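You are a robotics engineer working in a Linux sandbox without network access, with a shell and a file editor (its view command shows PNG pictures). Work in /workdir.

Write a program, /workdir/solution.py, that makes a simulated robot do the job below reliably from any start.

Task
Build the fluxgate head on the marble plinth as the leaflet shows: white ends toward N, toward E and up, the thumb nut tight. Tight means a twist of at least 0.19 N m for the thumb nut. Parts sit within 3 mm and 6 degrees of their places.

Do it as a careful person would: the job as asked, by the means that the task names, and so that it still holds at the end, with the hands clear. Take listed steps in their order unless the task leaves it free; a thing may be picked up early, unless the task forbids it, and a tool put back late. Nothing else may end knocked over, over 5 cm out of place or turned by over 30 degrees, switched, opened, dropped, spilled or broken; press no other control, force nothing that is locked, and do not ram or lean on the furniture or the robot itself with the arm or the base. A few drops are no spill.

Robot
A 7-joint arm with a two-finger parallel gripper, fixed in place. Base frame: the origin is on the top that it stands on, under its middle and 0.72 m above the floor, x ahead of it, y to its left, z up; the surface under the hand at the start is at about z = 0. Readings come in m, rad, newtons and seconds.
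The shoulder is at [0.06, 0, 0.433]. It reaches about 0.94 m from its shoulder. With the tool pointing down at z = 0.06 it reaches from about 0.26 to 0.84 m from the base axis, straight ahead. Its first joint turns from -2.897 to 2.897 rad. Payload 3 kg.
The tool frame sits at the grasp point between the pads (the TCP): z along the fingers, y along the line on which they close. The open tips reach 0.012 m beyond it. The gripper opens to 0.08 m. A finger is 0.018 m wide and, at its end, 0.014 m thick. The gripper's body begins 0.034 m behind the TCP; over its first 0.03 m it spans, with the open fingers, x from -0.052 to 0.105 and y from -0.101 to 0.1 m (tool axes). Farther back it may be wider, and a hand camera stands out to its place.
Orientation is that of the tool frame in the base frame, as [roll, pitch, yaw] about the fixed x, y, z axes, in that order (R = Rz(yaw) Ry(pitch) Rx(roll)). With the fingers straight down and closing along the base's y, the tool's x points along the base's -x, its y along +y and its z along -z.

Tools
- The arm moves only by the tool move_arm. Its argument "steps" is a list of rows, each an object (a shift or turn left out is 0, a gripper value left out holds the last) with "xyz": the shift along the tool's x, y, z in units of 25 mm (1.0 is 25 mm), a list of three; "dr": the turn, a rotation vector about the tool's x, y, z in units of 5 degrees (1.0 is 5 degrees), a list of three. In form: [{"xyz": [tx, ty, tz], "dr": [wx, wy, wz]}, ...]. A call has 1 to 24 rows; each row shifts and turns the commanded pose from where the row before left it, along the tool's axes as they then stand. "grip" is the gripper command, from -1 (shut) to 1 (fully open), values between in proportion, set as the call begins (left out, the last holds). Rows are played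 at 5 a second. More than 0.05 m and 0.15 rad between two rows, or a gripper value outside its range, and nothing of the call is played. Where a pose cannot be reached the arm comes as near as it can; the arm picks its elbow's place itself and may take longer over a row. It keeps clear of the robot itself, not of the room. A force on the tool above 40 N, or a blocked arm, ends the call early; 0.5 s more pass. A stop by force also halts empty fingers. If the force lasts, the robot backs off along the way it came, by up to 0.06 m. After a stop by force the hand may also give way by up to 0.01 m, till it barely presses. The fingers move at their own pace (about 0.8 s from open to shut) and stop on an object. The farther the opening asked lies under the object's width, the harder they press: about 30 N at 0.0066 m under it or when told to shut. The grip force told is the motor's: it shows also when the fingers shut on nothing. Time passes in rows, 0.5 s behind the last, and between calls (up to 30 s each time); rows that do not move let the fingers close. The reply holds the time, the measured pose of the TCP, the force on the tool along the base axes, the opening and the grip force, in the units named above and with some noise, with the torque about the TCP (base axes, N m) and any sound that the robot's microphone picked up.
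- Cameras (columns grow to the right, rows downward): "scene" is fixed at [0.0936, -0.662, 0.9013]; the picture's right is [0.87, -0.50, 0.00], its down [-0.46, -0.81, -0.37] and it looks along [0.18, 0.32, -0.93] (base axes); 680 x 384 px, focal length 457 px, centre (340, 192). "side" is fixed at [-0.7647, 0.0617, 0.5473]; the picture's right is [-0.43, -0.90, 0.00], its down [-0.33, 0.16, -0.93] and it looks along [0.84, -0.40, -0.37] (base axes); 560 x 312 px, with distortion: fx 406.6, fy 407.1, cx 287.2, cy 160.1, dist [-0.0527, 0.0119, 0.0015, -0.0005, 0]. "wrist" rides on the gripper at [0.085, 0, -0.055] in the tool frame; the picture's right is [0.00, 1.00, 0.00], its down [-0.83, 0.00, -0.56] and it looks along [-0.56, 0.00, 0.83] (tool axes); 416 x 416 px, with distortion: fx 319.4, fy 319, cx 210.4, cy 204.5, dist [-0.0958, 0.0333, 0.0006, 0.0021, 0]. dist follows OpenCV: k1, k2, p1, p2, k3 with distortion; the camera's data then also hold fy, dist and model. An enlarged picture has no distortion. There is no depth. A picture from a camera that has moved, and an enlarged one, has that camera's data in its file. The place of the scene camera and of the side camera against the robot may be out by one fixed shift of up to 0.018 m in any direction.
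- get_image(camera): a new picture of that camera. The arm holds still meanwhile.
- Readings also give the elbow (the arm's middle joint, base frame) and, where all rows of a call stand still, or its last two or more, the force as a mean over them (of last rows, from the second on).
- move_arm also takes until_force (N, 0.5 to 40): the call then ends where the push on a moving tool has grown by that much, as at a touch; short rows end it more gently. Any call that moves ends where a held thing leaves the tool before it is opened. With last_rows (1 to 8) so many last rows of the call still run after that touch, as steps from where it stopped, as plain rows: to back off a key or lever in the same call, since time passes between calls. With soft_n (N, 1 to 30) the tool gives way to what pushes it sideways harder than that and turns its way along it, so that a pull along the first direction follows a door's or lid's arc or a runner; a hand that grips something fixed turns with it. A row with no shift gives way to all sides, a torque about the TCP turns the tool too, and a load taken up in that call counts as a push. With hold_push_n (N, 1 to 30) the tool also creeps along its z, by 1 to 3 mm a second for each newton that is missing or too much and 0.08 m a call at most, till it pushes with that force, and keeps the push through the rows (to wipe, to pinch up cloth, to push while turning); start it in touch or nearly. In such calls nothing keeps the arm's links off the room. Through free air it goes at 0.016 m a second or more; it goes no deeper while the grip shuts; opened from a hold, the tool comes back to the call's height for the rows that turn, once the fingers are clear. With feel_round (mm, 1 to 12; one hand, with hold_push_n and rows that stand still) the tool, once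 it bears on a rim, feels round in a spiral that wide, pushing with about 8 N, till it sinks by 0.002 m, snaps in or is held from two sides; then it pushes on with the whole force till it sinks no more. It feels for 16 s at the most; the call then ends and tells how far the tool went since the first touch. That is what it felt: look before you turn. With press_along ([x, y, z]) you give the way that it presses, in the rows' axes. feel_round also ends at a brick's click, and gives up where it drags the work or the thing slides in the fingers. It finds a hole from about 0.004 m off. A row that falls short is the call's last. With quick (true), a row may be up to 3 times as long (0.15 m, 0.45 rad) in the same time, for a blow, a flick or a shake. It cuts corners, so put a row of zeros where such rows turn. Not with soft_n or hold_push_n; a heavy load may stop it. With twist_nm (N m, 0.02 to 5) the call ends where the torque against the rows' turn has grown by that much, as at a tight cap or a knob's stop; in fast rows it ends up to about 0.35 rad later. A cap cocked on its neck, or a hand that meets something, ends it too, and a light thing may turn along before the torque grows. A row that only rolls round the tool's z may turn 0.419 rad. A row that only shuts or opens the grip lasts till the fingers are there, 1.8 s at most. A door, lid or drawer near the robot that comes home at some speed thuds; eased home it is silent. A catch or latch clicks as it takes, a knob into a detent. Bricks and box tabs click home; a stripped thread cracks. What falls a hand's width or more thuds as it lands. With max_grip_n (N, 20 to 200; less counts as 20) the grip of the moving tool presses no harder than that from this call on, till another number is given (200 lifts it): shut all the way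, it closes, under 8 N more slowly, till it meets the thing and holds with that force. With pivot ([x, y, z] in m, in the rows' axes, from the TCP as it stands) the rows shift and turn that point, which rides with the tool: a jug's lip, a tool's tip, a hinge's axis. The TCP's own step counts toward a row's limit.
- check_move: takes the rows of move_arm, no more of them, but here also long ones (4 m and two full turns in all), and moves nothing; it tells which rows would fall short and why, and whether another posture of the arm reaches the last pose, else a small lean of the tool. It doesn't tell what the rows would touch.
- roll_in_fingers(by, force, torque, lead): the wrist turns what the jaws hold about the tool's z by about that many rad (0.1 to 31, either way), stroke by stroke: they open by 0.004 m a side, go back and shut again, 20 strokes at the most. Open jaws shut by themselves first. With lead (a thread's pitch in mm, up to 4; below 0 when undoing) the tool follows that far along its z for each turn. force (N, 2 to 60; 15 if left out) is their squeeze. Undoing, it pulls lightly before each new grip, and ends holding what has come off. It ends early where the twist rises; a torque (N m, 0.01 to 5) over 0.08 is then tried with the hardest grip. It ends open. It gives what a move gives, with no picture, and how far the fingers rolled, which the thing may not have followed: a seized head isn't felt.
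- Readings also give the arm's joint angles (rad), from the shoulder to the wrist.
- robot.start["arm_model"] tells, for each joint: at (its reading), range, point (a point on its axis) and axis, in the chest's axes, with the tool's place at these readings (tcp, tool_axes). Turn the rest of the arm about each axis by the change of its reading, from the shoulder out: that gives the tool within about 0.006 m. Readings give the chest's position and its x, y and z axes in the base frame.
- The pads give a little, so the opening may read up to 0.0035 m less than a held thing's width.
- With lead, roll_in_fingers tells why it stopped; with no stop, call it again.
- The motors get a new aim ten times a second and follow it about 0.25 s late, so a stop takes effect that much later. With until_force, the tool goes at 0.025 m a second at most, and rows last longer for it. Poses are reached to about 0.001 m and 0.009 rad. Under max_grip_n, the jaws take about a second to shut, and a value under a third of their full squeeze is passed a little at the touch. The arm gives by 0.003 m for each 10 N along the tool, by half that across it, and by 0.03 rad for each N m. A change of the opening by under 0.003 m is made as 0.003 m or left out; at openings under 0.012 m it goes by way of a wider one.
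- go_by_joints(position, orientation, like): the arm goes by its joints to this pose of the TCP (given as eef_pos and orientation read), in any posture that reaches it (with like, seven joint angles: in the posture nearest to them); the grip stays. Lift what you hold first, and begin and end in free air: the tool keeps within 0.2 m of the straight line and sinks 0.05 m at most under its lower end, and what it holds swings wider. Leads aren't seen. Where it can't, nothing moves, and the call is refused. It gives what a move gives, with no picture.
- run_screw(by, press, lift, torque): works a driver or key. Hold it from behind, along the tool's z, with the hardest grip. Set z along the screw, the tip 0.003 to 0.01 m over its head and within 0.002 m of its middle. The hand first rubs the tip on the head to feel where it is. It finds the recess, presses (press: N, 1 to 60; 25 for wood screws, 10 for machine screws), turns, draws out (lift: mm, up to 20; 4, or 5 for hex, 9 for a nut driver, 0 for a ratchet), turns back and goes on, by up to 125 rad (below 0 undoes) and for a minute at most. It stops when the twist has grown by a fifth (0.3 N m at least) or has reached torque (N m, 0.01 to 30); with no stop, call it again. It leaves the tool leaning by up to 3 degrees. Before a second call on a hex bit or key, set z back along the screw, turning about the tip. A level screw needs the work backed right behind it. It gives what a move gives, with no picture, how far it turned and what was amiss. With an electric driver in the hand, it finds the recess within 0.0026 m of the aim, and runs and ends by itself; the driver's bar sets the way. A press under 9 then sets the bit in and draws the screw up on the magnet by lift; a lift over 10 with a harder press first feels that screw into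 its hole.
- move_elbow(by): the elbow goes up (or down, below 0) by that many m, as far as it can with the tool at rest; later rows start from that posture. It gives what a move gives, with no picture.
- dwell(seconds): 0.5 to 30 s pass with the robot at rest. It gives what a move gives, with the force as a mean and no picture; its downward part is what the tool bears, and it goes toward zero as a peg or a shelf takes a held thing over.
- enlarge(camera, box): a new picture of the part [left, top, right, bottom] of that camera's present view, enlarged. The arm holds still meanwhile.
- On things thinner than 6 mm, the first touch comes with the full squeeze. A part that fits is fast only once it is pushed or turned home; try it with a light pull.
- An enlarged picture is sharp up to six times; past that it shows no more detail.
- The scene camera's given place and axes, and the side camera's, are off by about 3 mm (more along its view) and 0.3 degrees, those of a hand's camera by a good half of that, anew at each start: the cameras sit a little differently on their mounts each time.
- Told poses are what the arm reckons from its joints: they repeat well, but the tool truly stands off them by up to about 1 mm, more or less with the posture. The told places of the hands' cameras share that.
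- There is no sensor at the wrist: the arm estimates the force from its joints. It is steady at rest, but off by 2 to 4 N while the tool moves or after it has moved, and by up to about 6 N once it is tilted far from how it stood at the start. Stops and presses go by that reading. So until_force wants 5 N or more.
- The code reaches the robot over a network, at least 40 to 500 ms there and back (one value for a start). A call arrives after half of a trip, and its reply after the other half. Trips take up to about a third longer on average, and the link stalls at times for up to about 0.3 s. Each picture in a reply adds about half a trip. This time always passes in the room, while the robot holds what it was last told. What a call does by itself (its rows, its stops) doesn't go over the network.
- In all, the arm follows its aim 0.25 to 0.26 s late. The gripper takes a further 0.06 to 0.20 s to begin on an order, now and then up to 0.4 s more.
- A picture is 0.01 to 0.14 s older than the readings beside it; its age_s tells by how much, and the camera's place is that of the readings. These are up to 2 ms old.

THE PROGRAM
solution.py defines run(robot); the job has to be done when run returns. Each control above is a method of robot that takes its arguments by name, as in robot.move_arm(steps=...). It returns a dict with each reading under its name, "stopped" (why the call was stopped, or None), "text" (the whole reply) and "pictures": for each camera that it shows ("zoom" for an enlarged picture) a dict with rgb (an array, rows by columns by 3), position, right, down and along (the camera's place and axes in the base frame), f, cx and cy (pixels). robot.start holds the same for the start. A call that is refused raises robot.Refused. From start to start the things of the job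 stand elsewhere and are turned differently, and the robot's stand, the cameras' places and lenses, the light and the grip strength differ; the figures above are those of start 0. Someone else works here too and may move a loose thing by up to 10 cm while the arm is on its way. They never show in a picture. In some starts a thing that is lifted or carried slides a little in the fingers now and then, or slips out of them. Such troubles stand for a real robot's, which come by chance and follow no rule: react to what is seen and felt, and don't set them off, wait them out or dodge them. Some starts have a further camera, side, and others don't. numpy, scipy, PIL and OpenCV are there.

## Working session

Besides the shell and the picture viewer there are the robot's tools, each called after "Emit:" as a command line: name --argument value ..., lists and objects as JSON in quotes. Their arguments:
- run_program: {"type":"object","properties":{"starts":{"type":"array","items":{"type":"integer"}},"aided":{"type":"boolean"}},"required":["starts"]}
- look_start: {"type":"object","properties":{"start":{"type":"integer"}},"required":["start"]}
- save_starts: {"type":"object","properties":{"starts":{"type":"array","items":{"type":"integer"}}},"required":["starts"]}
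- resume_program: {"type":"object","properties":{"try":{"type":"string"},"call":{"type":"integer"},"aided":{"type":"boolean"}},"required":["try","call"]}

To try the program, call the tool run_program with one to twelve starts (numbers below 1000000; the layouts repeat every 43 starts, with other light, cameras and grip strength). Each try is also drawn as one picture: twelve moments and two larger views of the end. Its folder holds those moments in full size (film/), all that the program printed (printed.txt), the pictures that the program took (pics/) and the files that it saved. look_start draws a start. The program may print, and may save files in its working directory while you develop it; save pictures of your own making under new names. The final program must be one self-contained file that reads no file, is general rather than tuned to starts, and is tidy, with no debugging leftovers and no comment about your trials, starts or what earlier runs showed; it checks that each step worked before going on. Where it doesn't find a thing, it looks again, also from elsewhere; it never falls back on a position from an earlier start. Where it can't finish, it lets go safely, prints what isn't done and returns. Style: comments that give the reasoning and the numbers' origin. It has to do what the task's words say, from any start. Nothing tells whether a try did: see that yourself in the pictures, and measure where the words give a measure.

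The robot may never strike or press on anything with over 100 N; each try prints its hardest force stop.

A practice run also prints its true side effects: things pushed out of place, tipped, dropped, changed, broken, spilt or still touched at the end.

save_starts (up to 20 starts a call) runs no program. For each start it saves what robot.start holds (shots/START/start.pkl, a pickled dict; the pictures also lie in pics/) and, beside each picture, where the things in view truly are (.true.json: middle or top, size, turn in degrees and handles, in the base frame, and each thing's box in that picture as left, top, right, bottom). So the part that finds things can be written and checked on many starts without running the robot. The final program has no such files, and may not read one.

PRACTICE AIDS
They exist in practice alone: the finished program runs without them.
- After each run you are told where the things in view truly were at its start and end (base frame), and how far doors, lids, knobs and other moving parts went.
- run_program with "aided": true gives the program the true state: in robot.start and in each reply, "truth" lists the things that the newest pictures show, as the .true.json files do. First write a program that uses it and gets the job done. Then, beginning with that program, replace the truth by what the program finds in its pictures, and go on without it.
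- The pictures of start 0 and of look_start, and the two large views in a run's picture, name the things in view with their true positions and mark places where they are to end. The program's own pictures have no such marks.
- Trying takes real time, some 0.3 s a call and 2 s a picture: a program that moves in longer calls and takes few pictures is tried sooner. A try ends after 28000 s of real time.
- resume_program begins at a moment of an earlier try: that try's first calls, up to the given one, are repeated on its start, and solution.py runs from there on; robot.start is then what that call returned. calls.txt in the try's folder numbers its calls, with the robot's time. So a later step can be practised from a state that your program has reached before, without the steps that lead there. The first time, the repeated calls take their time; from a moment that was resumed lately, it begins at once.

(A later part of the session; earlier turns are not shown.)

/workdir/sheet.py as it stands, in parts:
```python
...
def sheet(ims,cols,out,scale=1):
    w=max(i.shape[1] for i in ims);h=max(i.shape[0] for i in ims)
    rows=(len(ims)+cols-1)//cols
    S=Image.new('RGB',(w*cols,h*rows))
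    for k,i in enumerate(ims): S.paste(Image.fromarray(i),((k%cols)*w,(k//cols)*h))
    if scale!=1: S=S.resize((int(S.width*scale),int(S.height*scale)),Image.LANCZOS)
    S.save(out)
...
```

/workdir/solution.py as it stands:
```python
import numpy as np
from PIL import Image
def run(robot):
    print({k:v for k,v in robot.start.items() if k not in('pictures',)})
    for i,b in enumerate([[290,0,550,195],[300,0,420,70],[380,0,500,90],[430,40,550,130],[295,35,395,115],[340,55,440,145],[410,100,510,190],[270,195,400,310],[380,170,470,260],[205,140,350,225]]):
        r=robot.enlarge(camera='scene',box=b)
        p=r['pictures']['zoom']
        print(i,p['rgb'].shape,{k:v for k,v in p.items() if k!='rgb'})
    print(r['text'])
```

View /workdir/pics/s_a.png

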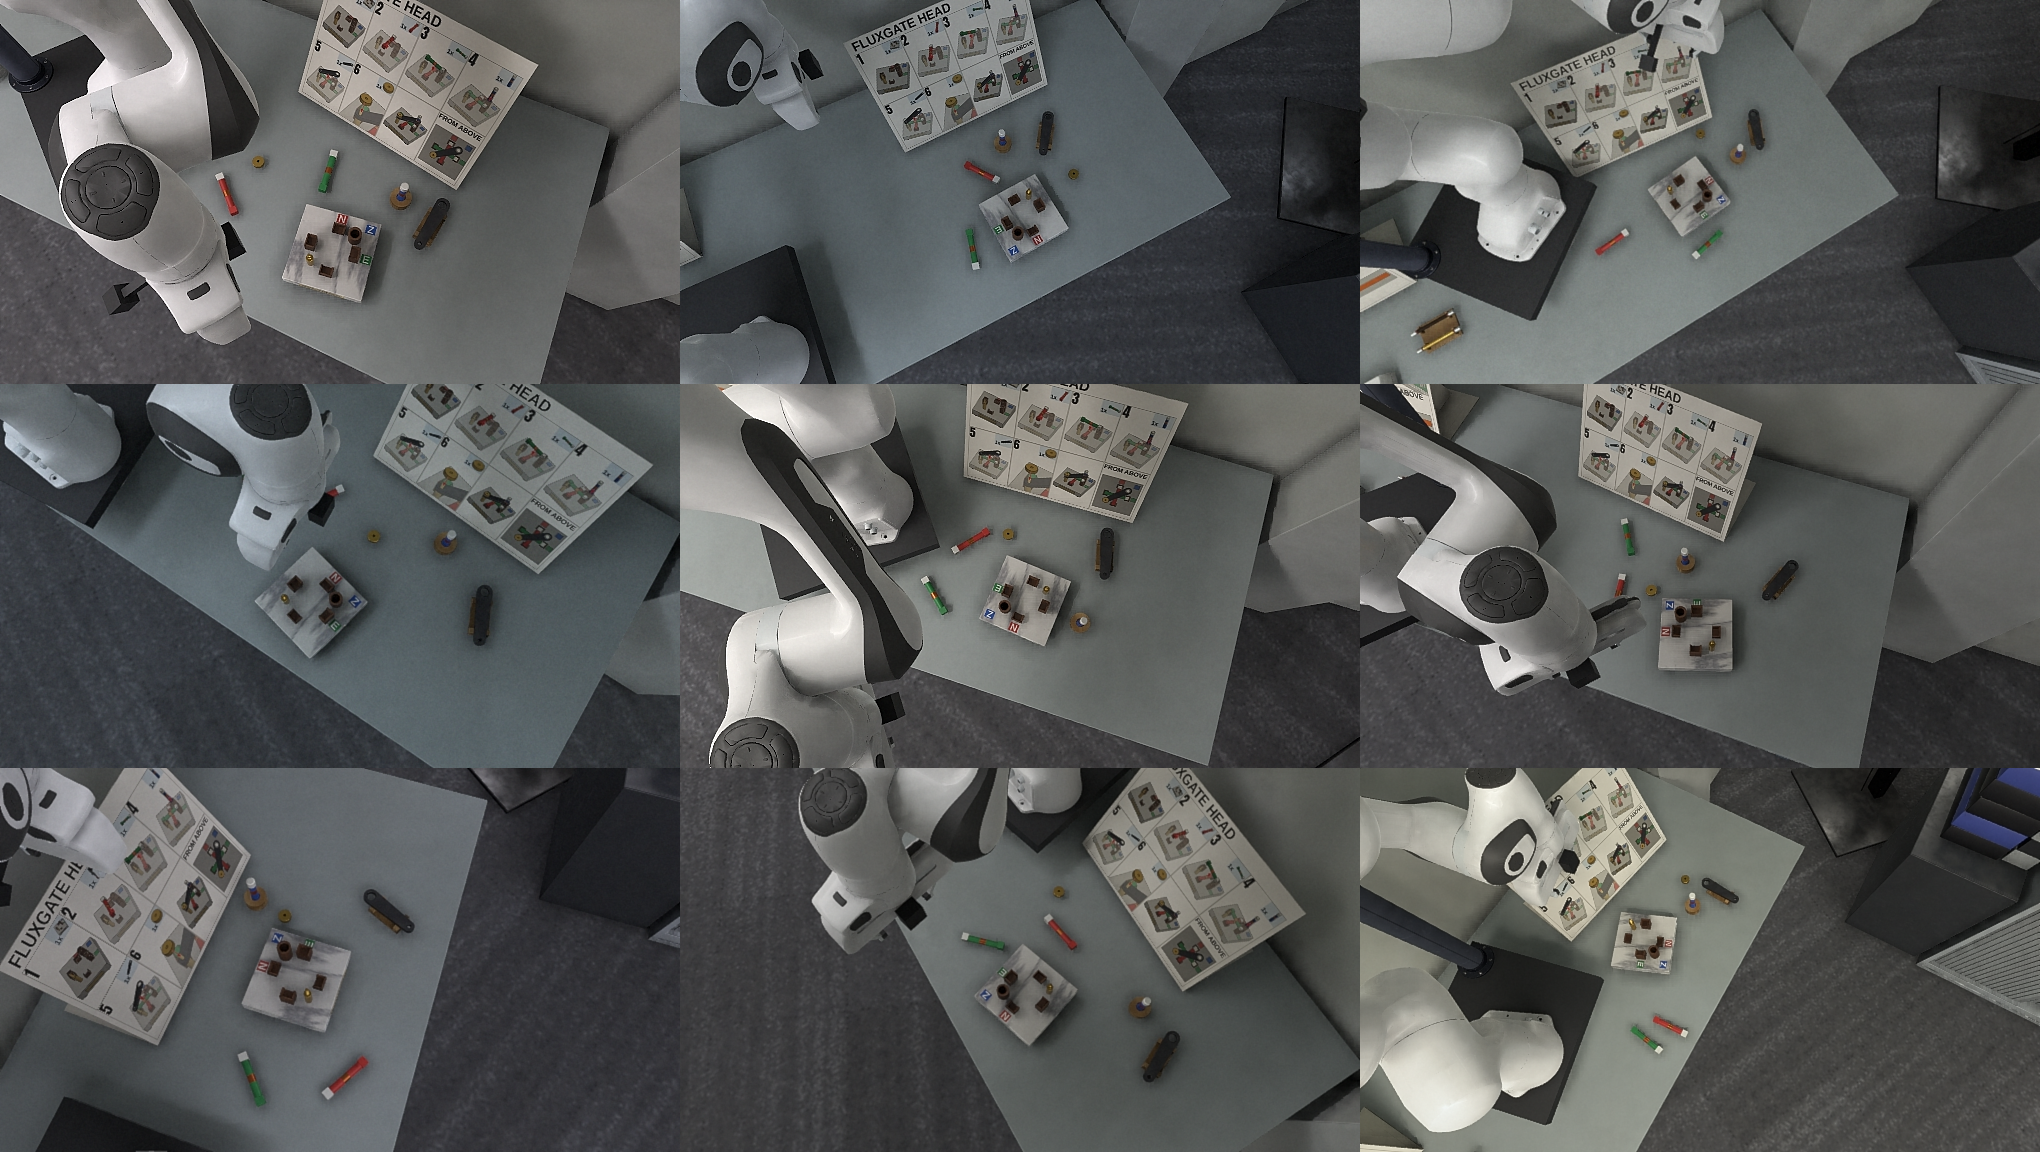

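View /workdir/pics/s_b.png

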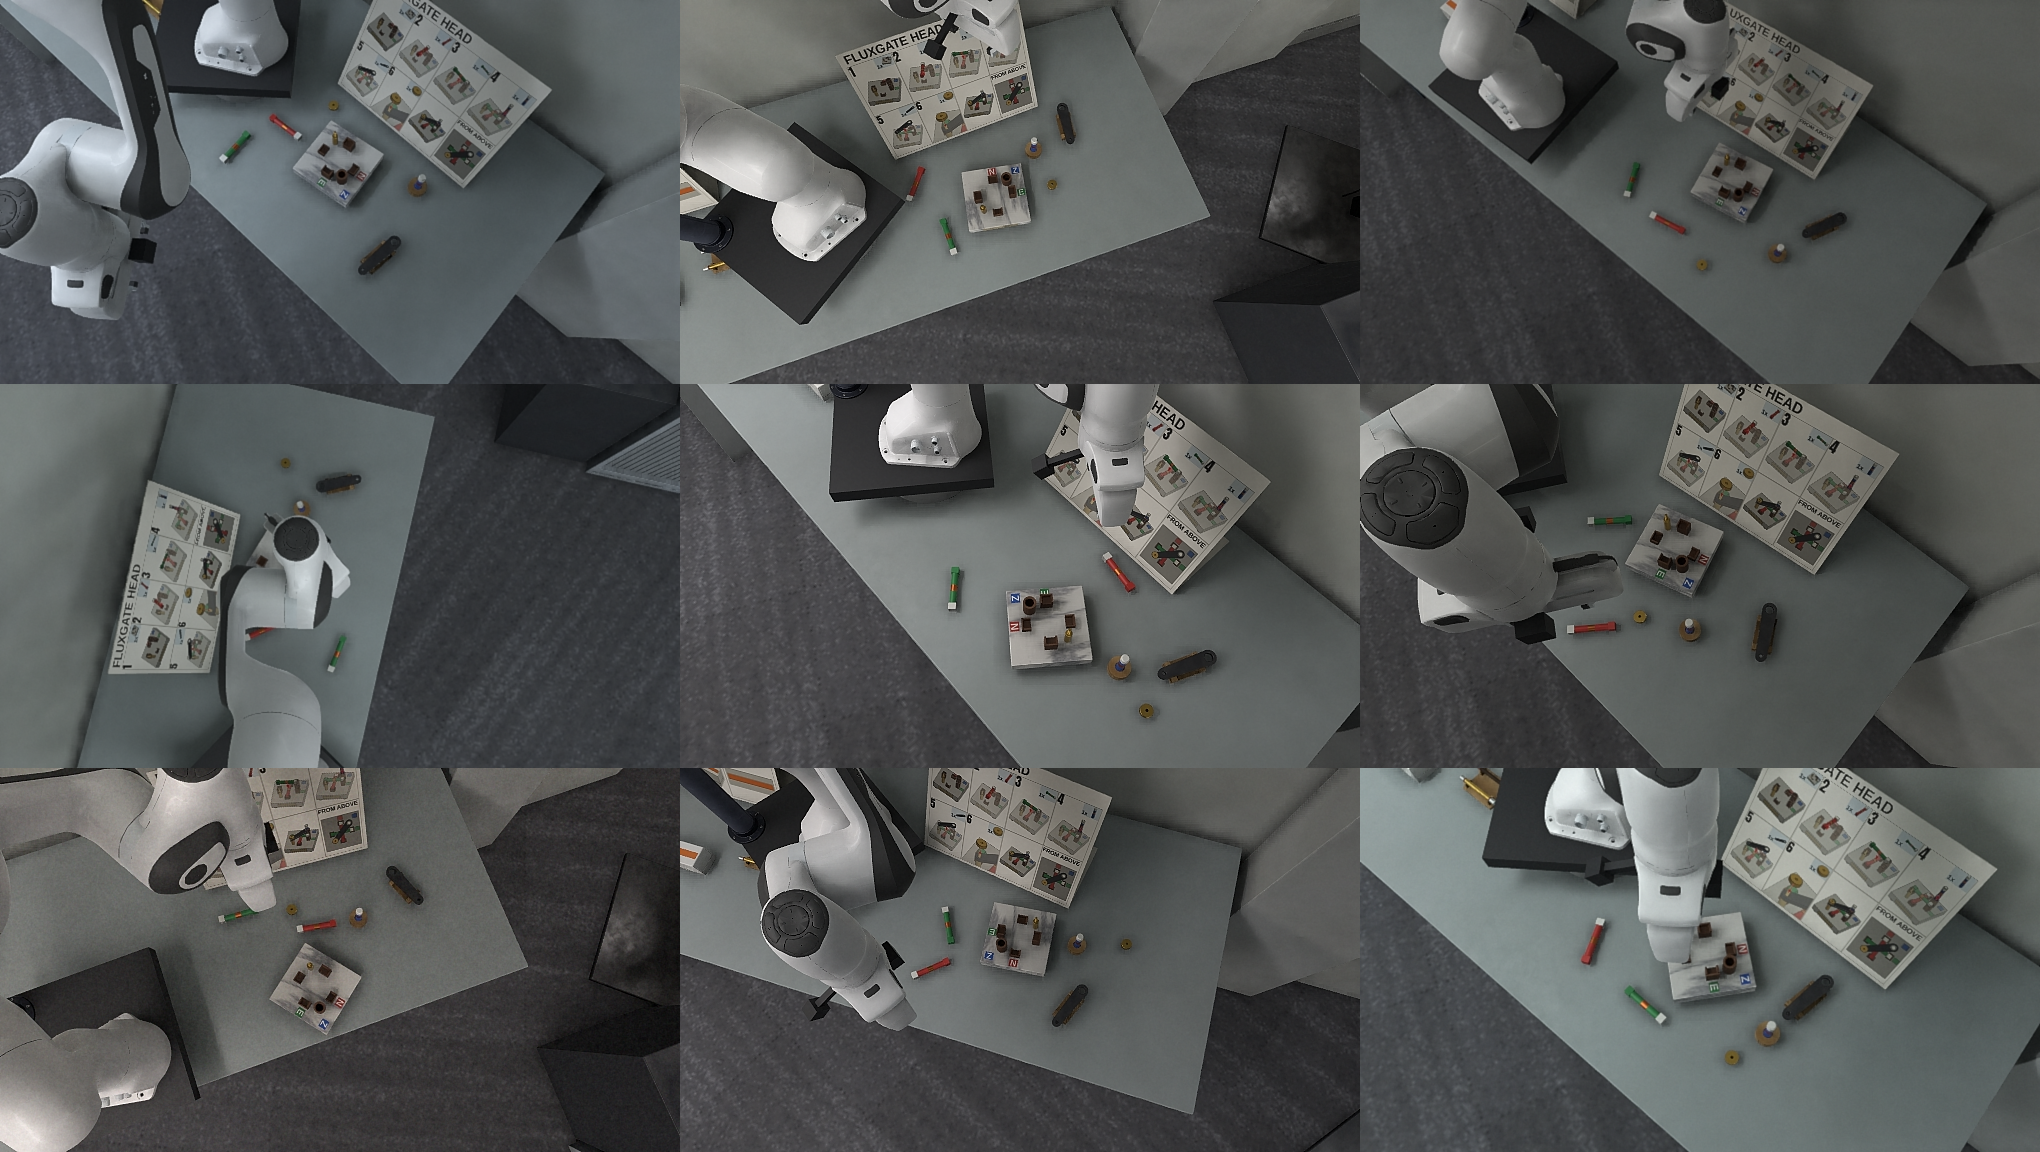

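View /workdir/pics/w_a.png

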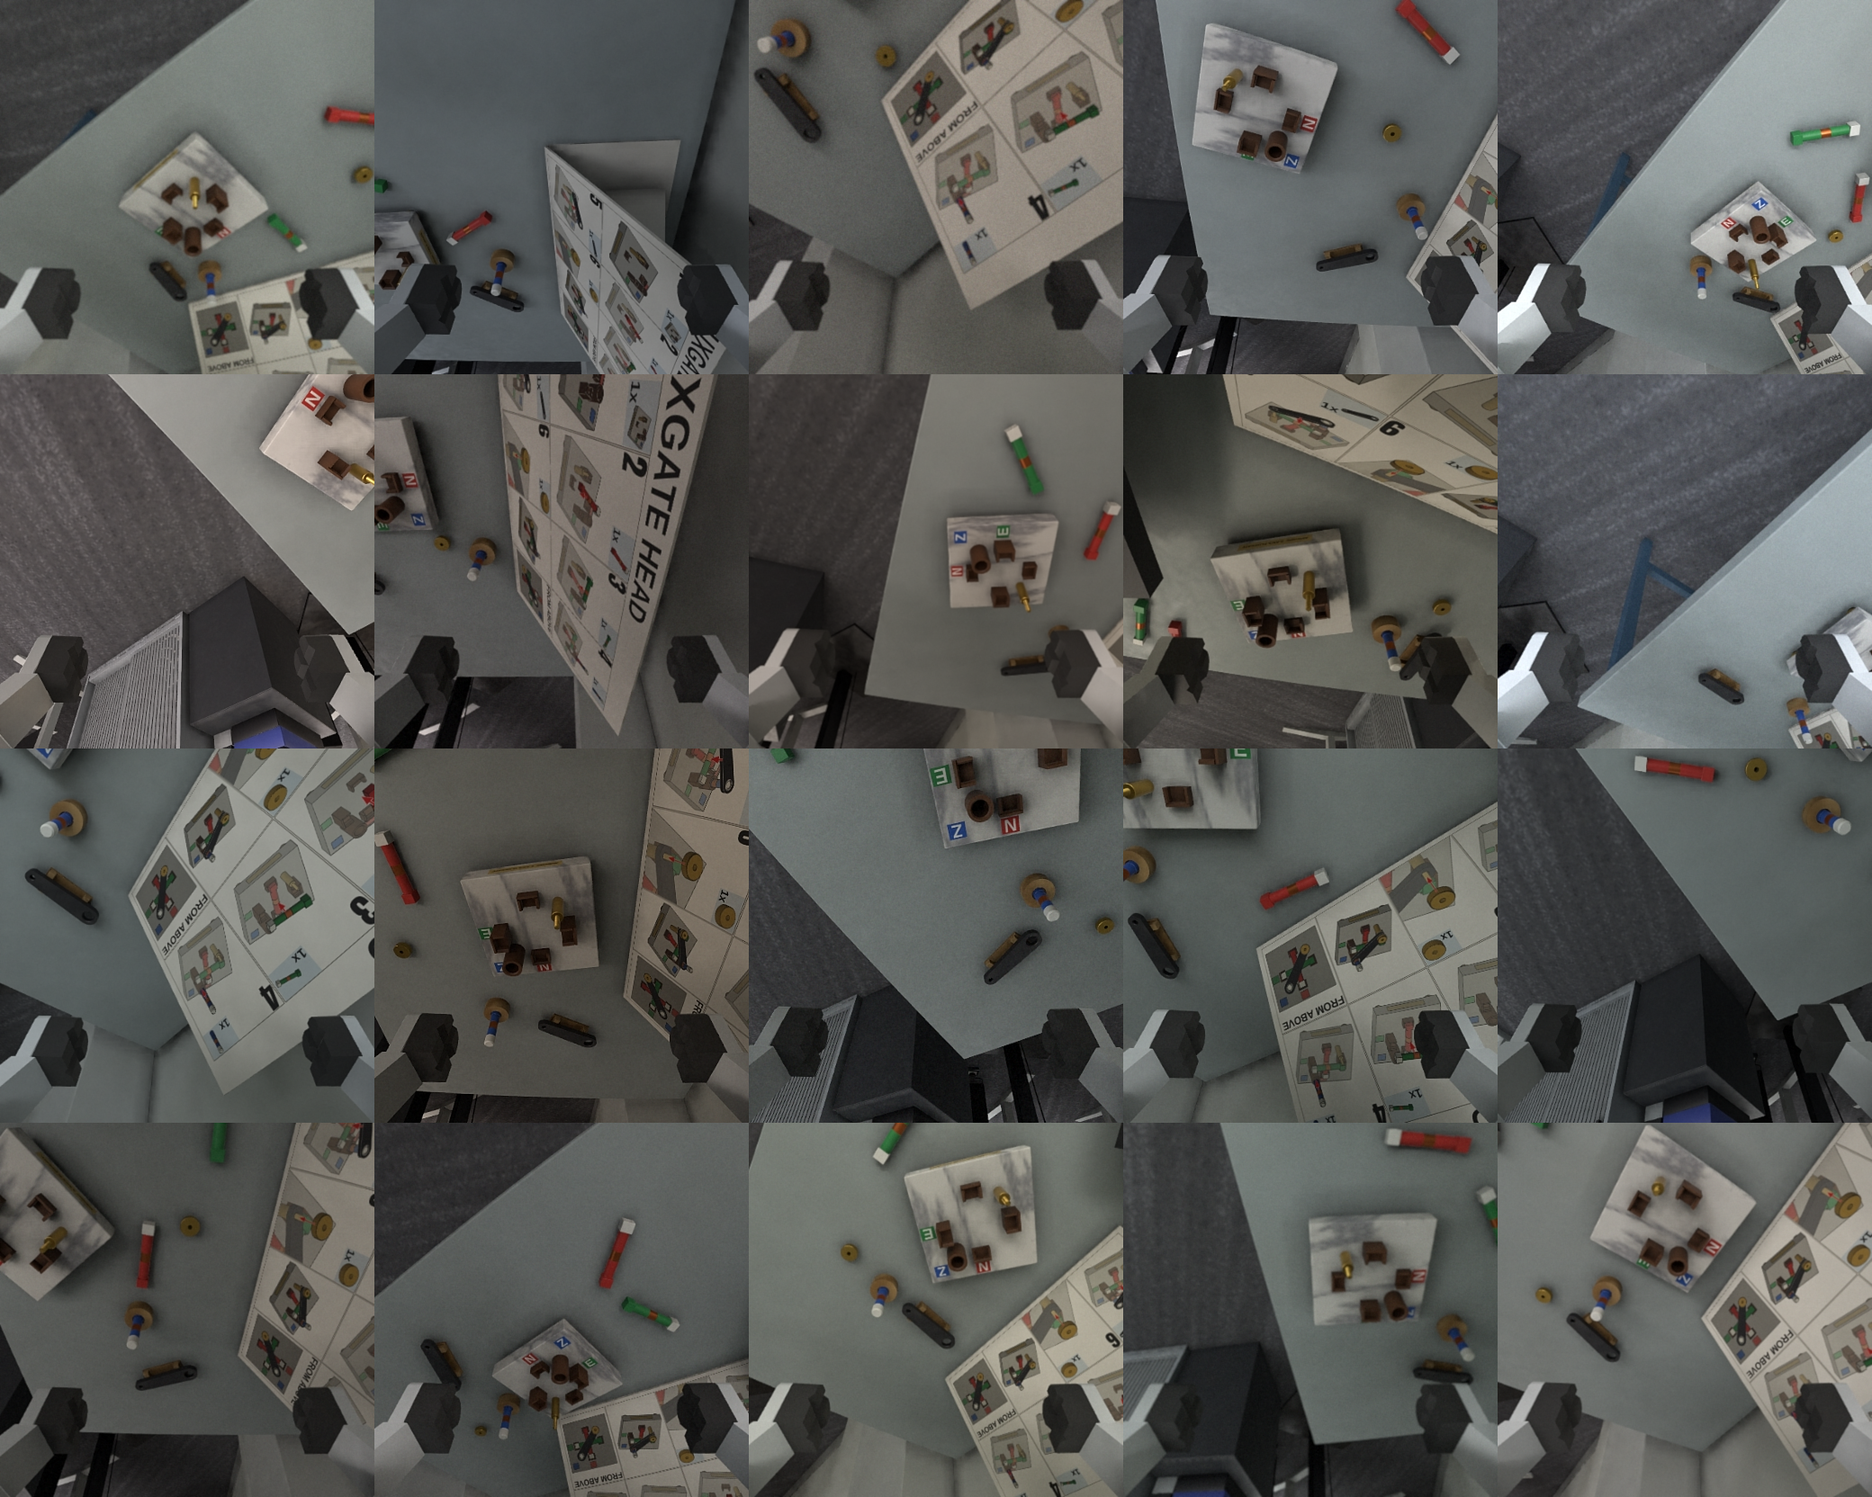

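```bash
cd /workdir; mkdir -p dev; cat > dev/base.py <<'E'
import numpy as np, time, pickle
from scipy.spatial.transform import Rotation as Rot
def pose(r): return np.array(r['eef_pos'],float), Rot.from_euler('xyz',r['orientation']).as_matrix()
def down(yaw,tilt=0):
    c,s=np.cos(yaw),np.sin(yaw)
    R=np.array([[c,s,0],[s,-c,0],[0,0,-1.]])
    return R@Rot.from_rotvec([0,tilt,0]).as_matrix()
class Arm:
    def __init__(s,robot): s.r=robot; s.last=robot.start
    def rows(s,p,R,step=0.04,turn=0.13):
        p0,R0=pose(s.last)
        w=Rot.from_matrix(R0.T@R).as_rotvec()
        n=int(max(1,np.ceil(np.linalg.norm(p-p0)/step),np.ceil(np.linalg.norm(w)/turn)))
        out=[];Rk=R0
        for k in range(n):
            out.append({'xyz':list(map(float,Rk.T@(p-p0)/n/0.025)),'dr':list(map(float,w/n/np.radians(5)))})
            Rk=Rk@Rot.from_rotvec(w/n).as_matrix()
        return out
    def go(s,p,R,step=0.04,**k):
        p=np.array(p,float)
        rows=s.rows(p,R,step)
        for i in range(0,len(rows),24):
            s.last=s.r.move_arm(steps=rows[i:i+24],**k)
            if s.last['stopped']:break
        q,Q=pose(s.last)
        print('go',p.round(4),'err',((q-p)*1e3).round(1),np.degrees(Rot.from_matrix(Q@R.T).as_rotvec()).round(2),s.last['stopped'],'t',s.last['t'],'F',s.last['contact_force'],'w',s.last['grip_width'],s.last['joint angles'])
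        return s.last
CAM=np.array([0.085,0,-0.055]);AL=np.array([-0.5625,0,0.8268])
def view(target,yaw,dist,tilt=0):
    R=down(yaw,tilt)
    return np.array(target)-R@(CAM+AL*dist),R
def zoom(robot,X,cam,half):
    d=np.array(X)-cam['position']; z=d@cam['along']
    u=cam['cx']+cam['f']*(d@cam['right'])/z; v=cam['cy']+cam['f']*(d@cam['down'])/z
    h=half*cam['f']/z
    b=[int(max(0,u-h)),int(max(0,v-h)),int(min(416,u+h)),int(min(416,v+h))]
    return robot.enlarge(camera='wrist',box=b)
E
cat dev/base.py > solution.py; cat >> solution.py <<'E'
def run(robot):
    a=Arm(robot)
    T=robot.start['truth']; c=np.array(T[0]['centre']); c[2]=0.05
    y0=np.radians(T[0]['yaw'])
    log=[]
    first=True
    for yaw,dist,tilt in [(180,0.27,0),(135,0.27,0),(90,0.27,0),(135,0.3,34),(135,0.27,-25),(180,0.27,-25),(225,0.27,-25),(225,0.27,0),(270,0.27,0)]:
        p,R=view(c,np.radians(yaw),dist,np.radians(tilt))
        t=time.time()
        r=a.go(p,R)
        if first: print(r['text'],list(r['pictures']),r.keys(),time.time()-t)
        r=a.go(p,R)
        g=robot.get_image(camera='wrist')
        if first: print(g['text'],g.keys())
        z=zoom(robot,c,g['pictures']['wrist'],0.085)
        if first: print(z['text'],z.keys())
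        first=False
        log.append((a.last['eef_pos'],a.last['orientation'],g['pictures']['wrist'],z['pictures']['zoom']))
    pickle.dump(log,open('views.pkl','wb'))
    print(robot.check_move(steps=[{'xyz':[0,0,1]},{'xyz':[0,30,0]}]))
E
```

```text
(no output)
```

Emit:
run_program --starts '[0]' --aided true

```text
start 0: the program ran to its end; ended at 31 s after 37 calls; force stops 0; side effects: none; picture: runs/003_start0/film.png
truly, at the start (base frame, m): marble plinth middle [0.201, -0.457, 0.05], turned -46.0 degrees; fluxgate sensor middle [0.073, -0.234, 0.008], turned 84.0 degrees; fluxgate sensor middle [0.283, -0.294, 0.008], turned 44.0 degrees; fluxgate sensor middle [0.381, -0.425, 0.043], turned -34.0 degrees; clamp strap middle [0.404, -0.504, 0.019], turned 27.0 degrees; thumb nut middle [0.163, -0.201, 0.007], turned 93.0 degrees
truly, at the end (base frame, m): marble plinth middle [0.201, -0.457, 0.05], turned -46.0 degrees; fluxgate sensor middle [0.073, -0.234, 0.008], turned 84.0 degrees; fluxgate sensor middle [0.283, -0.294, 0.008], turned 44.0 degrees; fluxgate sensor middle [0.381, -0.425, 0.043], turned -34.0 degrees; clamp strap middle [0.404, -0.504, 0.019], turned 27.0 degrees; thumb nut middle [0.163, -0.201, 0.007], turned 93.0 degrees; sensor block middle [0.381, -0.425, 0.01], turned -34.0 degrees; strap rest middle [0.402, -0.505, 0.007], turned 27.0 degrees; leaflet middle [0.496, -0.236, 0.133], turned -66.0 degrees
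.164, 0.939, -2.473]
go [ 0.1079 -0.5501  0.1742] err [-0.1 -0.2 -0.5] [-0.07 -0.05  0.09] None t 23.8 F [-1.9, 0.6, -1.2] w 0.0802 [-1.864, 0.592, 0.314, 1.957, 0.162, 0.939, -2.477]
go [ 0.1537 -0.5043  0.2182] err [-0.4 -0.1  0.6] [-0.31 -0.14 -0.28] None t 25.8 F [0.5, -1.1, -1.6] w 0.0802 [-1.62, 0.267, 0.22, 2.36, -0.112, 0.518, -2.091]
go [ 0.1537 -0.5043  0.2182] err [ 1.3  0.1 -0.7] [0.06 0.23 0.3 ] None t 26.7 F [-0.3, 0.2, -0.3] w 0.0802 [-1.613, 0.272, 0.218, 2.353, -0.122, 0.527, -2.087]
go [ 0.201  -0.5239  0.2182] err [-0.8 -0.6  0.6] [ 0.23 -0.38 -0.13] None t 29.2 F [-1.6, 0.5, 1.2] w 0.0802 [-1.702, 0.353, 0.379, 2.243, -0.222, 0.581, -2.728]
go [ 0.201  -0.5239  0.2182] err [ 0.1  0.5 -0.5] [ 0.    0.32 -0.18] None t 30.1 F [0.6, 1.9, -0.9] w 0.0802 [-1.688, 0.353, 0.368, 2.246, -0.237, 0.579, -2.707]
{'stopped': None, 'text': 'would fall short: row 2 (row 2: joint 1, 7 at its end (1 is at the shoulder); short by 0.038 m and 0.017 rad; another posture of the arm reaches the last pose)', 'would fall short': 'row 2 (row 2: joint 1, 7 at its end (1 is at the shoulder); short by 0.038 m and 0.017 rad; another posture of the arm reaches the last pose)', 'truth': [{'name': 'marble plinth', 'centre': [0.201, -0.457, 0.05], 'size': [0.156, 0.156, 0.099], 'yaw': -46.0, 'tilt': 0, 'foot_top_z': [0.0, 0.099]}, {'name': 'fluxgate sensor', 'centre': [0.073, -0.234, 0.008], 'size': [0.096, 0.016, 0.016], 'yaw': 84.0, 'tilt': 0, 'foot_top_z': [0.0, 0.016]}, {'name': 'fluxgate sensor', 'centre': [0.283, -0.294, 0.008], 'size': [0.096, 0.016, 0.016], 'yaw': 44.0, 'tilt': 0, 'foot_top_z': [0.0, 0.016]}, {'name': 'fluxgate sensor', 'centre': [0.381, -0.425, 0.043], 'size': [0.016, 0.016, 0.076], 'yaw': -34.0, 'tilt': 0, 'foot_top_z': [0.005, 0.081]}, {'name': 'clamp strap',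 'centre': [0.404, -0.504, 0.019], 'size': [0.122, 0.03, 0.009], 'yaw': 27.0, 'tilt': 0, 'foot_top_z': [0.014, 0.023]}, {'name': 'thumb nut', 'centre': [0.163, -0.201, 0.007], 'size': [0.026, 0.026, 0.013], 'yaw': 93.0, 'tilt': 0, 'foot_top_z': [0.0, 0.013]}, {'name': 'sensor block', 'centre': [0.381, -0.425, 0.01], 'size': [0.044, 0.044, 0.02], 'yaw': -34.0, 'tilt': 0, 'foot_top_z': [0.0, 0.02]}, {'name': 'strap rest', 'centre': [0.402, -0.505, 0.007], 'size': [0.076, 0.04, 0.014], 'yaw': 27.0, 'tilt': 0, 'foot_top_z': [0.0, 0.014]}, {'name': 'leaflet', 'centre': [0.496, -0.236, 0.133], 'size': [0.42, 0.193, 0.265], 'yaw': -66.0, 'tilt': 0, 'foot_top_z': [0.0, 0.265]}], 'pictures': {}}
```

```bash
cd /workdir; cut -c1-400 runs/003_start0/printed.txt | head -70; ls runs/003_start0 runs/003_start0/pics | tr '\n' ' '; head -5 runs/003_start0/calls.txt | cut -c1-300
python3 -c "
import pickle,sheet
L=pickle.load(open('runs/003_start0/views.pkl','rb'))
sheet.sheet([l[3]['rgb'] for l in L],3,'pics/v.png',1.3)"
```

```text
go [ 0.1341 -0.457   0.2182] err [ 0.2  1.  -0.4] [-0.03  0.11 -0.09] None t 1.4 F [-0.6, 0.3, 1.1] w 0.0802 [-1.475, 0.154, 0.063, 2.529, -0.026, 0.461, -1.388]
t: 1.4
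eef_pos: [0.1343, -0.456, 0.2178]
orientation: [-3.141, -0.002, 3.14]
contact_force: [-0.6, 0.3, 1.1]
ft_torque: [-0.08, -0.03, 0.06]
grip_width: 0.0802
finger_force: 0.1
joint angles: [-1.475, 0.154, 0.063, 2.529, -0.026, 0.461, -1.388]
elbow: [0.0779, -0.129, 0.733]
joints allow a turn about the tool's z of: [4.189, -2.967]
chest position: [0.0002, 0.0001, 0.4331]
chest axes: [[1.0, 0.0, 0.0], [0.0, 1.0, 0.0], [0.0, 0.0, 1.0]] [] dict_keys(['stopped', 'text', 't', 'eef_pos', 'orientation', 'contact_force', 'ft_torque', 'grip_width', 'finger_force', 'joint angles', 'elbow', "joints allow a turn about the tool's z of", 'chest position', 'chest axes', 'truth', 'pictures']) 1.6553435325622559
go [ 0.1341 -0.457   0.2182] err [-0.1 -1.1  0.5] [-0.03  0.   -0.09] None t 2.3 F [0.4, -0.6, 0.5] w 0.0802 [-1.477, 0.155, 0.063, 2.522, -0.021, 0.463, -1.395]
taken dict_keys(['stopped', 'text', 'taken', 'truth', 'pictures'])
2.03 times; it has an f, cx and cy of its own dict_keys(['stopped', 'text', '2.03 times; it has an f, cx and cy of its own', 'truth', 'pictures'])
go [ 0.1537 -0.4097  0.2182] err [-0.5  0.6 -0. ] [-0.1  -0.23  0.1 ] None t 4.8 F [-0.2, -0.7, 0.2] w 0.0802 [-1.351, 0.061, 0.003, 2.667, 0.009, 0.412, -0.571]
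go [ 0.1537 -0.4097  0.2182] err [ 0.6  0.  -0.7] [0.31 0.26 0.22] None t 5.7 F [-0.7, 0.7, -0.3] w 0.0802 [-1.347, 0.066, 0.003, 2.66, -0.007, 0.422, -0.557]
go [ 0.201  -0.3901  0.2182] err [-0.5 -0.5  0.6] [-0.29  0.09 -0.39] None t 8.3 F [-1.7, -2.3, 0.5] w 0.0802 [-1.222, 0.049, -0.003, 2.683, -0.009, 0.407, 0.36]
go [ 0.201  -0.3901  0.2182] err [ 0.   0.5 -0.6] [ 0.17 -0.21  0.3 ] None t 9.2 F [0.7, 0.3, -1.1] w 0.0802 [-1.222, 0.051, -0.002, 2.681, 0.01, 0.412, 0.333]
go [ 0.2282 -0.4842  0.2569] err [ 0.1 -0.6  0.6] [-0.1   0.14 -0.07] None t 11.9 F [0.5, 1.4, -0.5] w 0.0802 [-1.246, 0.449, 0.094, 1.887, -0.248, 1.379, -0.243]
go [ 0.2282 -0.4842  0.2569] err [ 0.6 -0.1 -0.3] [-0.18  0.06 -0.07] None t 12.8 F [0.4, 1.0, -0.3] w 0.0802 [-1.244, 0.449, 0.094, 1.89, -0.246, 1.375, -0.243]
go [ 0.1079 -0.3639  0.1742] err [0.  1.3 0.2] [ 0.06 -0.2  -0.1 ] None t 16.0 F [-0.3, -0.4, 0.5] w 0.0802 [-1.963, 0.169, 0.599, 2.698, 1.958, 0.162, -2.536]
go [ 0.1079 -0.3639  0.1742] err [-0.6 -0.5  0.2] [ 0.29 -0.27 -0.11] None t 16.9 F [0.0, -0.6, 0.6] w 0.0802 [-1.965, 0.173, 0.599, 2.697, 1.939, 0.162, -2.519]
go [ 0.0693 -0.457   0.1742] err [ 0.7 -1.1 -0.3] [-0.19  0.42  0.41] None t 19.5 F [0.1, 1.2, -1.6] w 0.0802 [-2.014, 0.319, 0.382, 2.463, 0.674, 0.513, -2.269]
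go [ 0.0693 -0.457   0.1742] err [0.  0.3 0.4] [0.19 0.08 0.18] None t 20.4 F [-0.1, 0.0, -0.1] w 0.0802 [-2.016, 0.316, 0.38, 2.464, 0.674, 0.524, -2.265]
go [ 0.1079 -0.5501  0.1742] err [-0.9  0.3  0.8] [ 0.04 -0.01 -0.27] None t 22.9 F [0.4, 1.1, -2.2] w 0.0802 [-1.866, 0.588, 0.314, 1.958, 0.164, 0.939, -2.473]
go [ 0.1079 -0.5501  0.1742] err [-0.1 -0.2 -0.5] [-0.07 -0.05  0.09] None t 23.8 F [-1.9, 0.6, -1.2] w 0.0802 [-1.864, 0.592, 0.314, 1.957, 0.162, 0.939, -2.477]
go [ 0.1537 -0.5043  0.2182] err [-0.4 -0.1  0.6] [-0.31 -0.14 -0.28] None t 25.8 F [0.5, -1.1, -1.6] w 0.0802 [-1.62, 0.267, 0.22, 2.36, -0.112, 0.518, -2.091]
go [ 0.1537 -0.5043  0.2182] err [ 1.3  0.1 -0.7] [0.06 0.23 0.3 ] None t 26.7 F [-0.3, 0.2, -0.3] w 0.0802 [-1.613, 0.272, 0.218, 2.353, -0.122, 0.527, -2.087]
go [ 0.201  -0.5239  0.2182] err [-0.8 -0.6  0.6] [ 0.23 -0.38 -0.13] None t 29.2 F [-1.6, 0.5, 1.2] w 0.0802 [-1.702, 0.353, 0.379, 2.243, -0.222, 0.581, -2.728]
go [ 0.201  -0.5239  0.2182] err [ 0.1  0.5 -0.5] [ 0.    0.32 -0.18] None t 30.1 F [0.6, 1.9, -0.9] w 0.0802 [-1.688, 0.353, 0.368, 2.246, -0.237, 0.579, -2.707]
{'stopped': None, 'text': 'would fall short: row 2 (row 2: joint 1, 7 at its end (1 is at the shoulder); short by 0.038 m and 0.017 rad; another posture of the arm reaches the last pose)', 'would fall short': 'row 2 (row 2: joint 1, 7 at its end (1 is at the shoulder); short by 0.038 m and 0.017 rad; another posture of the arm reaches the last pose)', 'truth': [{'name': 'marble plinth', 'centre': 
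runs/003_start0: calls.txt film film.png pics printed.txt solution.py views.pkl  runs/003_start0/pics: 000_scene.json 000_scene.png 000_side.json 000_side.png 000_wrist.json 000_wrist.png 003_wrist.json 003_wrist.png 004_zoom.json 004_zoom.png 008_wrist.json 008_wrist.png 009_zoom.json 009_zoom.png 012_wrist.json 012_wrist.png 013_zoom.json 013_zoom.png 017_wrist.json 017_wrist.png 018_zoom.json 018_zoom.png 021_wrist.json 021_wrist.png 023_zoom.json 023_zoom.png 026_wrist.json 026_wrist.png 027_zoom.json 027_zoom.png 031_wrist.json 031_wrist.png 032_zoom.json 032_zoom.png 035_wrist.json 035_wrist.png 036_zoom.json 036_zoom.png 040_wrist.json 040_wrist.png 041_zoom.json 041_zoom.png 1 1.4 s move_arm
2 2.3 s move_arm
3 2.4 s get_image
4 2.7 s enlarge
5 4.8 s move_arm
```

View /workdir/pics/v.png

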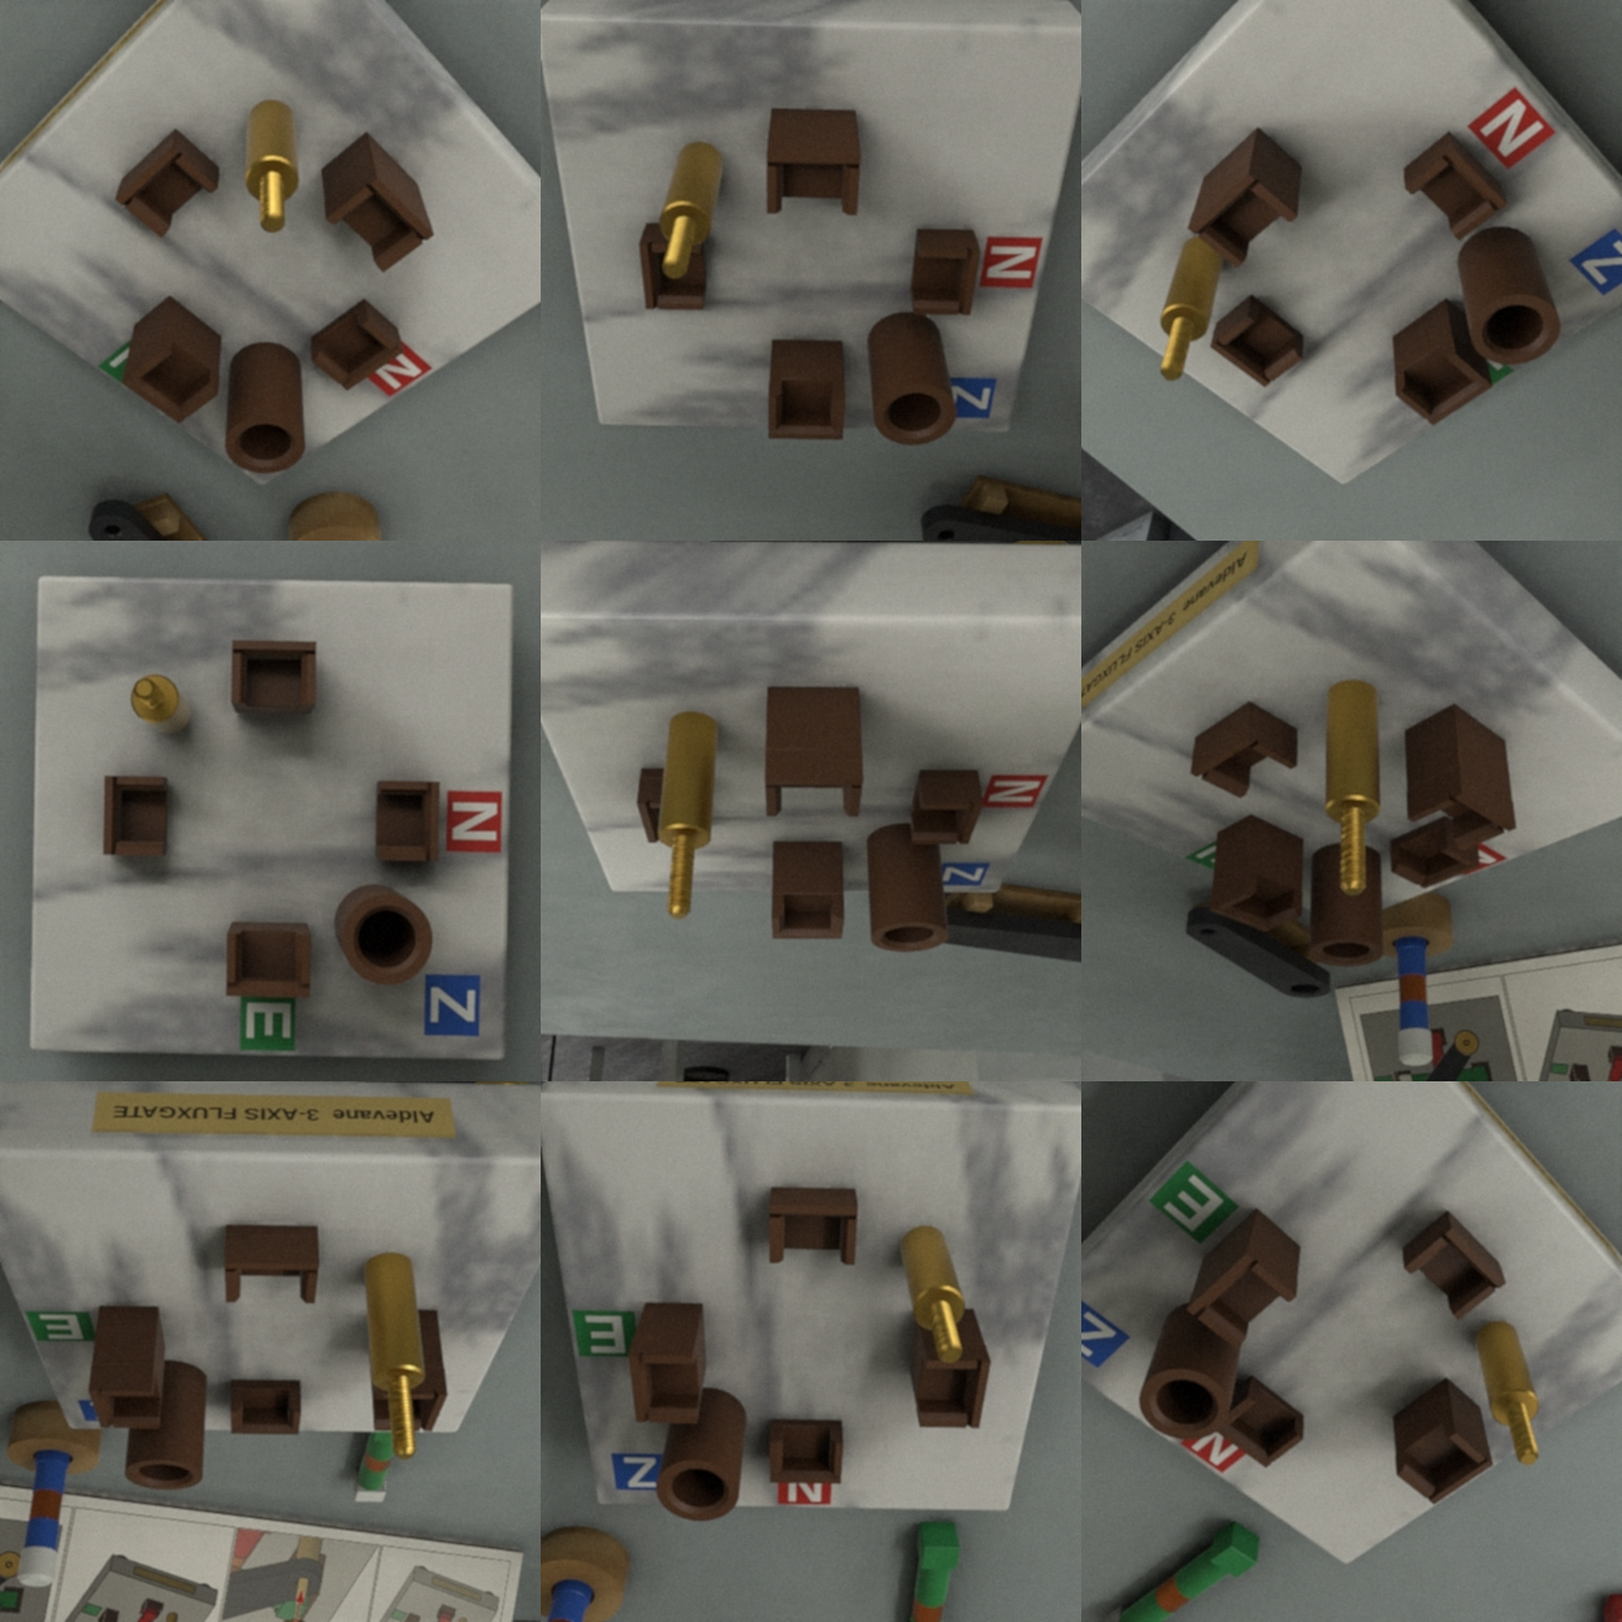

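```bash
cd /workdir; cat > dev/chk.py <<'E'
import pickle,numpy as np,json
for i in range(20):
    s=pickle.load(open(f'shots/{i}/start.pkl','rb'))
    T={}
    for c in ('scene','wrist','side'):
        try:
            L=json.load(open(f'shots/{i}/pics/000_{c}.true.json'))['things']
        except: continue
        for t in L: T[(t['name'],tuple(t['centre']))]=t
    sh=np.array(s['chest position'])+s['arm_model']['point'][0]
    out=[]
    for t in T.values():
        d=np.array(t['centre'])-sh
        out.append(f"{t['name'].split()[-1][:5]} {np.hypot(*d[:2]):.3f}"+(f"/{(t['yaw']-np.degrees(np.arctan2(d[1],d[0]))+180)%360-180:.0f}" if t['name'] in('clamp strap','leaflet') or t['size'][0]==0.096 else ''))
    print(i,sh.round(3),' '.join(out))
print(s['arm_model'])
E
python3 dev/chk.py
```

```text
0 [0.06  0.    0.433] plint 0.478 senso 0.234/171 senso 0.369/97 senso 0.533 strap 0.610/83 nut 0.226
1 [0.06  0.    0.433] plint 0.587 senso 0.586/-76 senso 0.446/-110 senso 0.678 strap 0.774/37 nut 0.757 leafl 0.752/-35
2 [0.06  0.    0.433] plint 0.386 senso 0.209/64 senso 0.446/-124 senso 0.537 strap 0.611/78 nut 0.464 leafl 0.336/-24 block 0.537 rest 0.611
3 [ 0.06  -0.     0.433] plint 0.528 senso 0.463/33 senso 0.299/-81 senso 0.730 strap 0.837/103 nut 0.586 block 0.730
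4 [0.06  0.    0.433] plint 0.374 senso 0.196/-129 senso 0.218/-178 senso 0.504 strap 0.508/95 nut 0.277
5 [ 0.06  -0.     0.433] plint 0.632 senso 0.444/79 senso 0.482/85 senso 0.604 strap 0.820/47 nut 0.520
6 [0.06  0.    0.433] plint 0.409 senso 0.327/-175 senso 0.217/51 senso 0.551 strap 0.620/82 nut 0.527 leafl 0.491/-31 block 0.551
7 [0.06  0.    0.433] plint 0.470 senso 0.320/-145 senso 0.373/-81 senso 0.527 strap 0.637/125 nut 0.220
8 [ 0.06  -0.     0.433] plint 0.381 senso 0.317/-39 senso 0.251/-47 senso 0.552 strap 0.640/101 nut 0.608 leafl 0.541/-30 block 0.552 rest 0.640
9 [0.06  0.    0.433] plint 0.346 senso 0.192/32 senso 0.243/-23 senso 0.514 strap 0.583/101 nut 0.218
10 [0.06  0.    0.433] plint 0.376 senso 0.172/-127 senso 0.267/-51 senso 0.499 strap 0.609/79 nut 0.526 leafl 0.394/-27 block 0.499 rest 0.609
11 [0.06  0.    0.433] plint 0.528 senso 0.440/-166 senso 0.295/-67 senso 0.707 strap 0.783/46 nut 0.576 leafl 0.594/-38 block 0.707
12 [ 0.06  -0.     0.433] plint 0.514 senso 0.373/96 senso 0.307/173 senso 0.674 strap 0.747/108 nut 0.801 block 0.674 rest 0.748 leafl 0.563/-43
13 [0.06  0.    0.433] plint 0.473 senso 0.470/161 senso 0.334/-5 senso 0.613 strap 0.694/65 nut 0.706 leafl 0.425/-32 block 0.613 rest 0.693
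14 [ 0.06  -0.     0.433] plint 0.493 senso 0.447/-126 senso 0.328/-160 senso 0.601 strap 0.733/105 nut 0.501 block 0.601
15 [0.06  0.    0.433] plint 0.398 senso 0.477/150 senso 0.376/135 senso 0.570 strap 0.712/97 nut 0.462 leafl 0.608/-48 block 0.570 rest 0.711
16 [ 0.06  -0.     0.433] plint 0.467 senso 0.378/-92 senso 0.305/150 senso 0.594 strap 0.662/91 nut 0.704
17 [ 0.06  -0.     0.433] plint 0.329 senso 0.252/178 senso 0.379/41 senso 0.512 strap 0.508/85 nut 0.518 block 0.512 rest 0.507 leafl 0.433/-24
18 [0.06  0.    0.433] plint 0.478 senso 0.332/-116 senso 0.466/-174 senso 0.625 strap 0.732/58 nut 0.228 block 0.625
19 [ 0.06  -0.     0.433] plint 0.397 senso 0.496/55 senso 0.422/-137 senso 0.557 strap 0.651/72 nut 0.639 leafl 0.343/-25 block 0.557 rest 0.651
{'at': [-0.71908, -0.45082, -0.00349, 2.7735, -0.00192, 0.81943, -0.72152], 'range': [[-2.86234, 2.86234], [-1.72788, 1.72788], [-2.86234, 2.86234], [0.10472, 3.03687], [-2.86234, 2.86234], [-0.57596, 3.12414], [-3.64774, 2.07694]], 'point': [[0.06, 0.0, 0.0], [0.06, 0.0, 0.0], [-0.0436, 0.0907, 0.2845], [0.0121, 0.0416, 0.3204], [0.265, -0.1808, 0.1184], [0.265, -0.1808, 0.1184], [0.3311, -0.2389, 0.0113]], 'axis': [[0.0, 0.0, 1.0], [0.6587, 0.7524, 0.0], [-0.3278, 0.2869, 0.9001], [0.661, 0.7504, 0.0015], [0.5487, -0.482, -0.6831], [0.66, 0.7513, 0.0001], [-0.0005, 0.0005, -1.0]], 'slides': [False, False, False, False, False, False, False], 'tcp': [0.3311, -0.2388, -0.0887], 'tool_axes': [[-1.0, -0.0006, 0.0005], [-0.0006, 1.0, 0.0005], [-0.0005, 0.0005, -1.0]]}
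```

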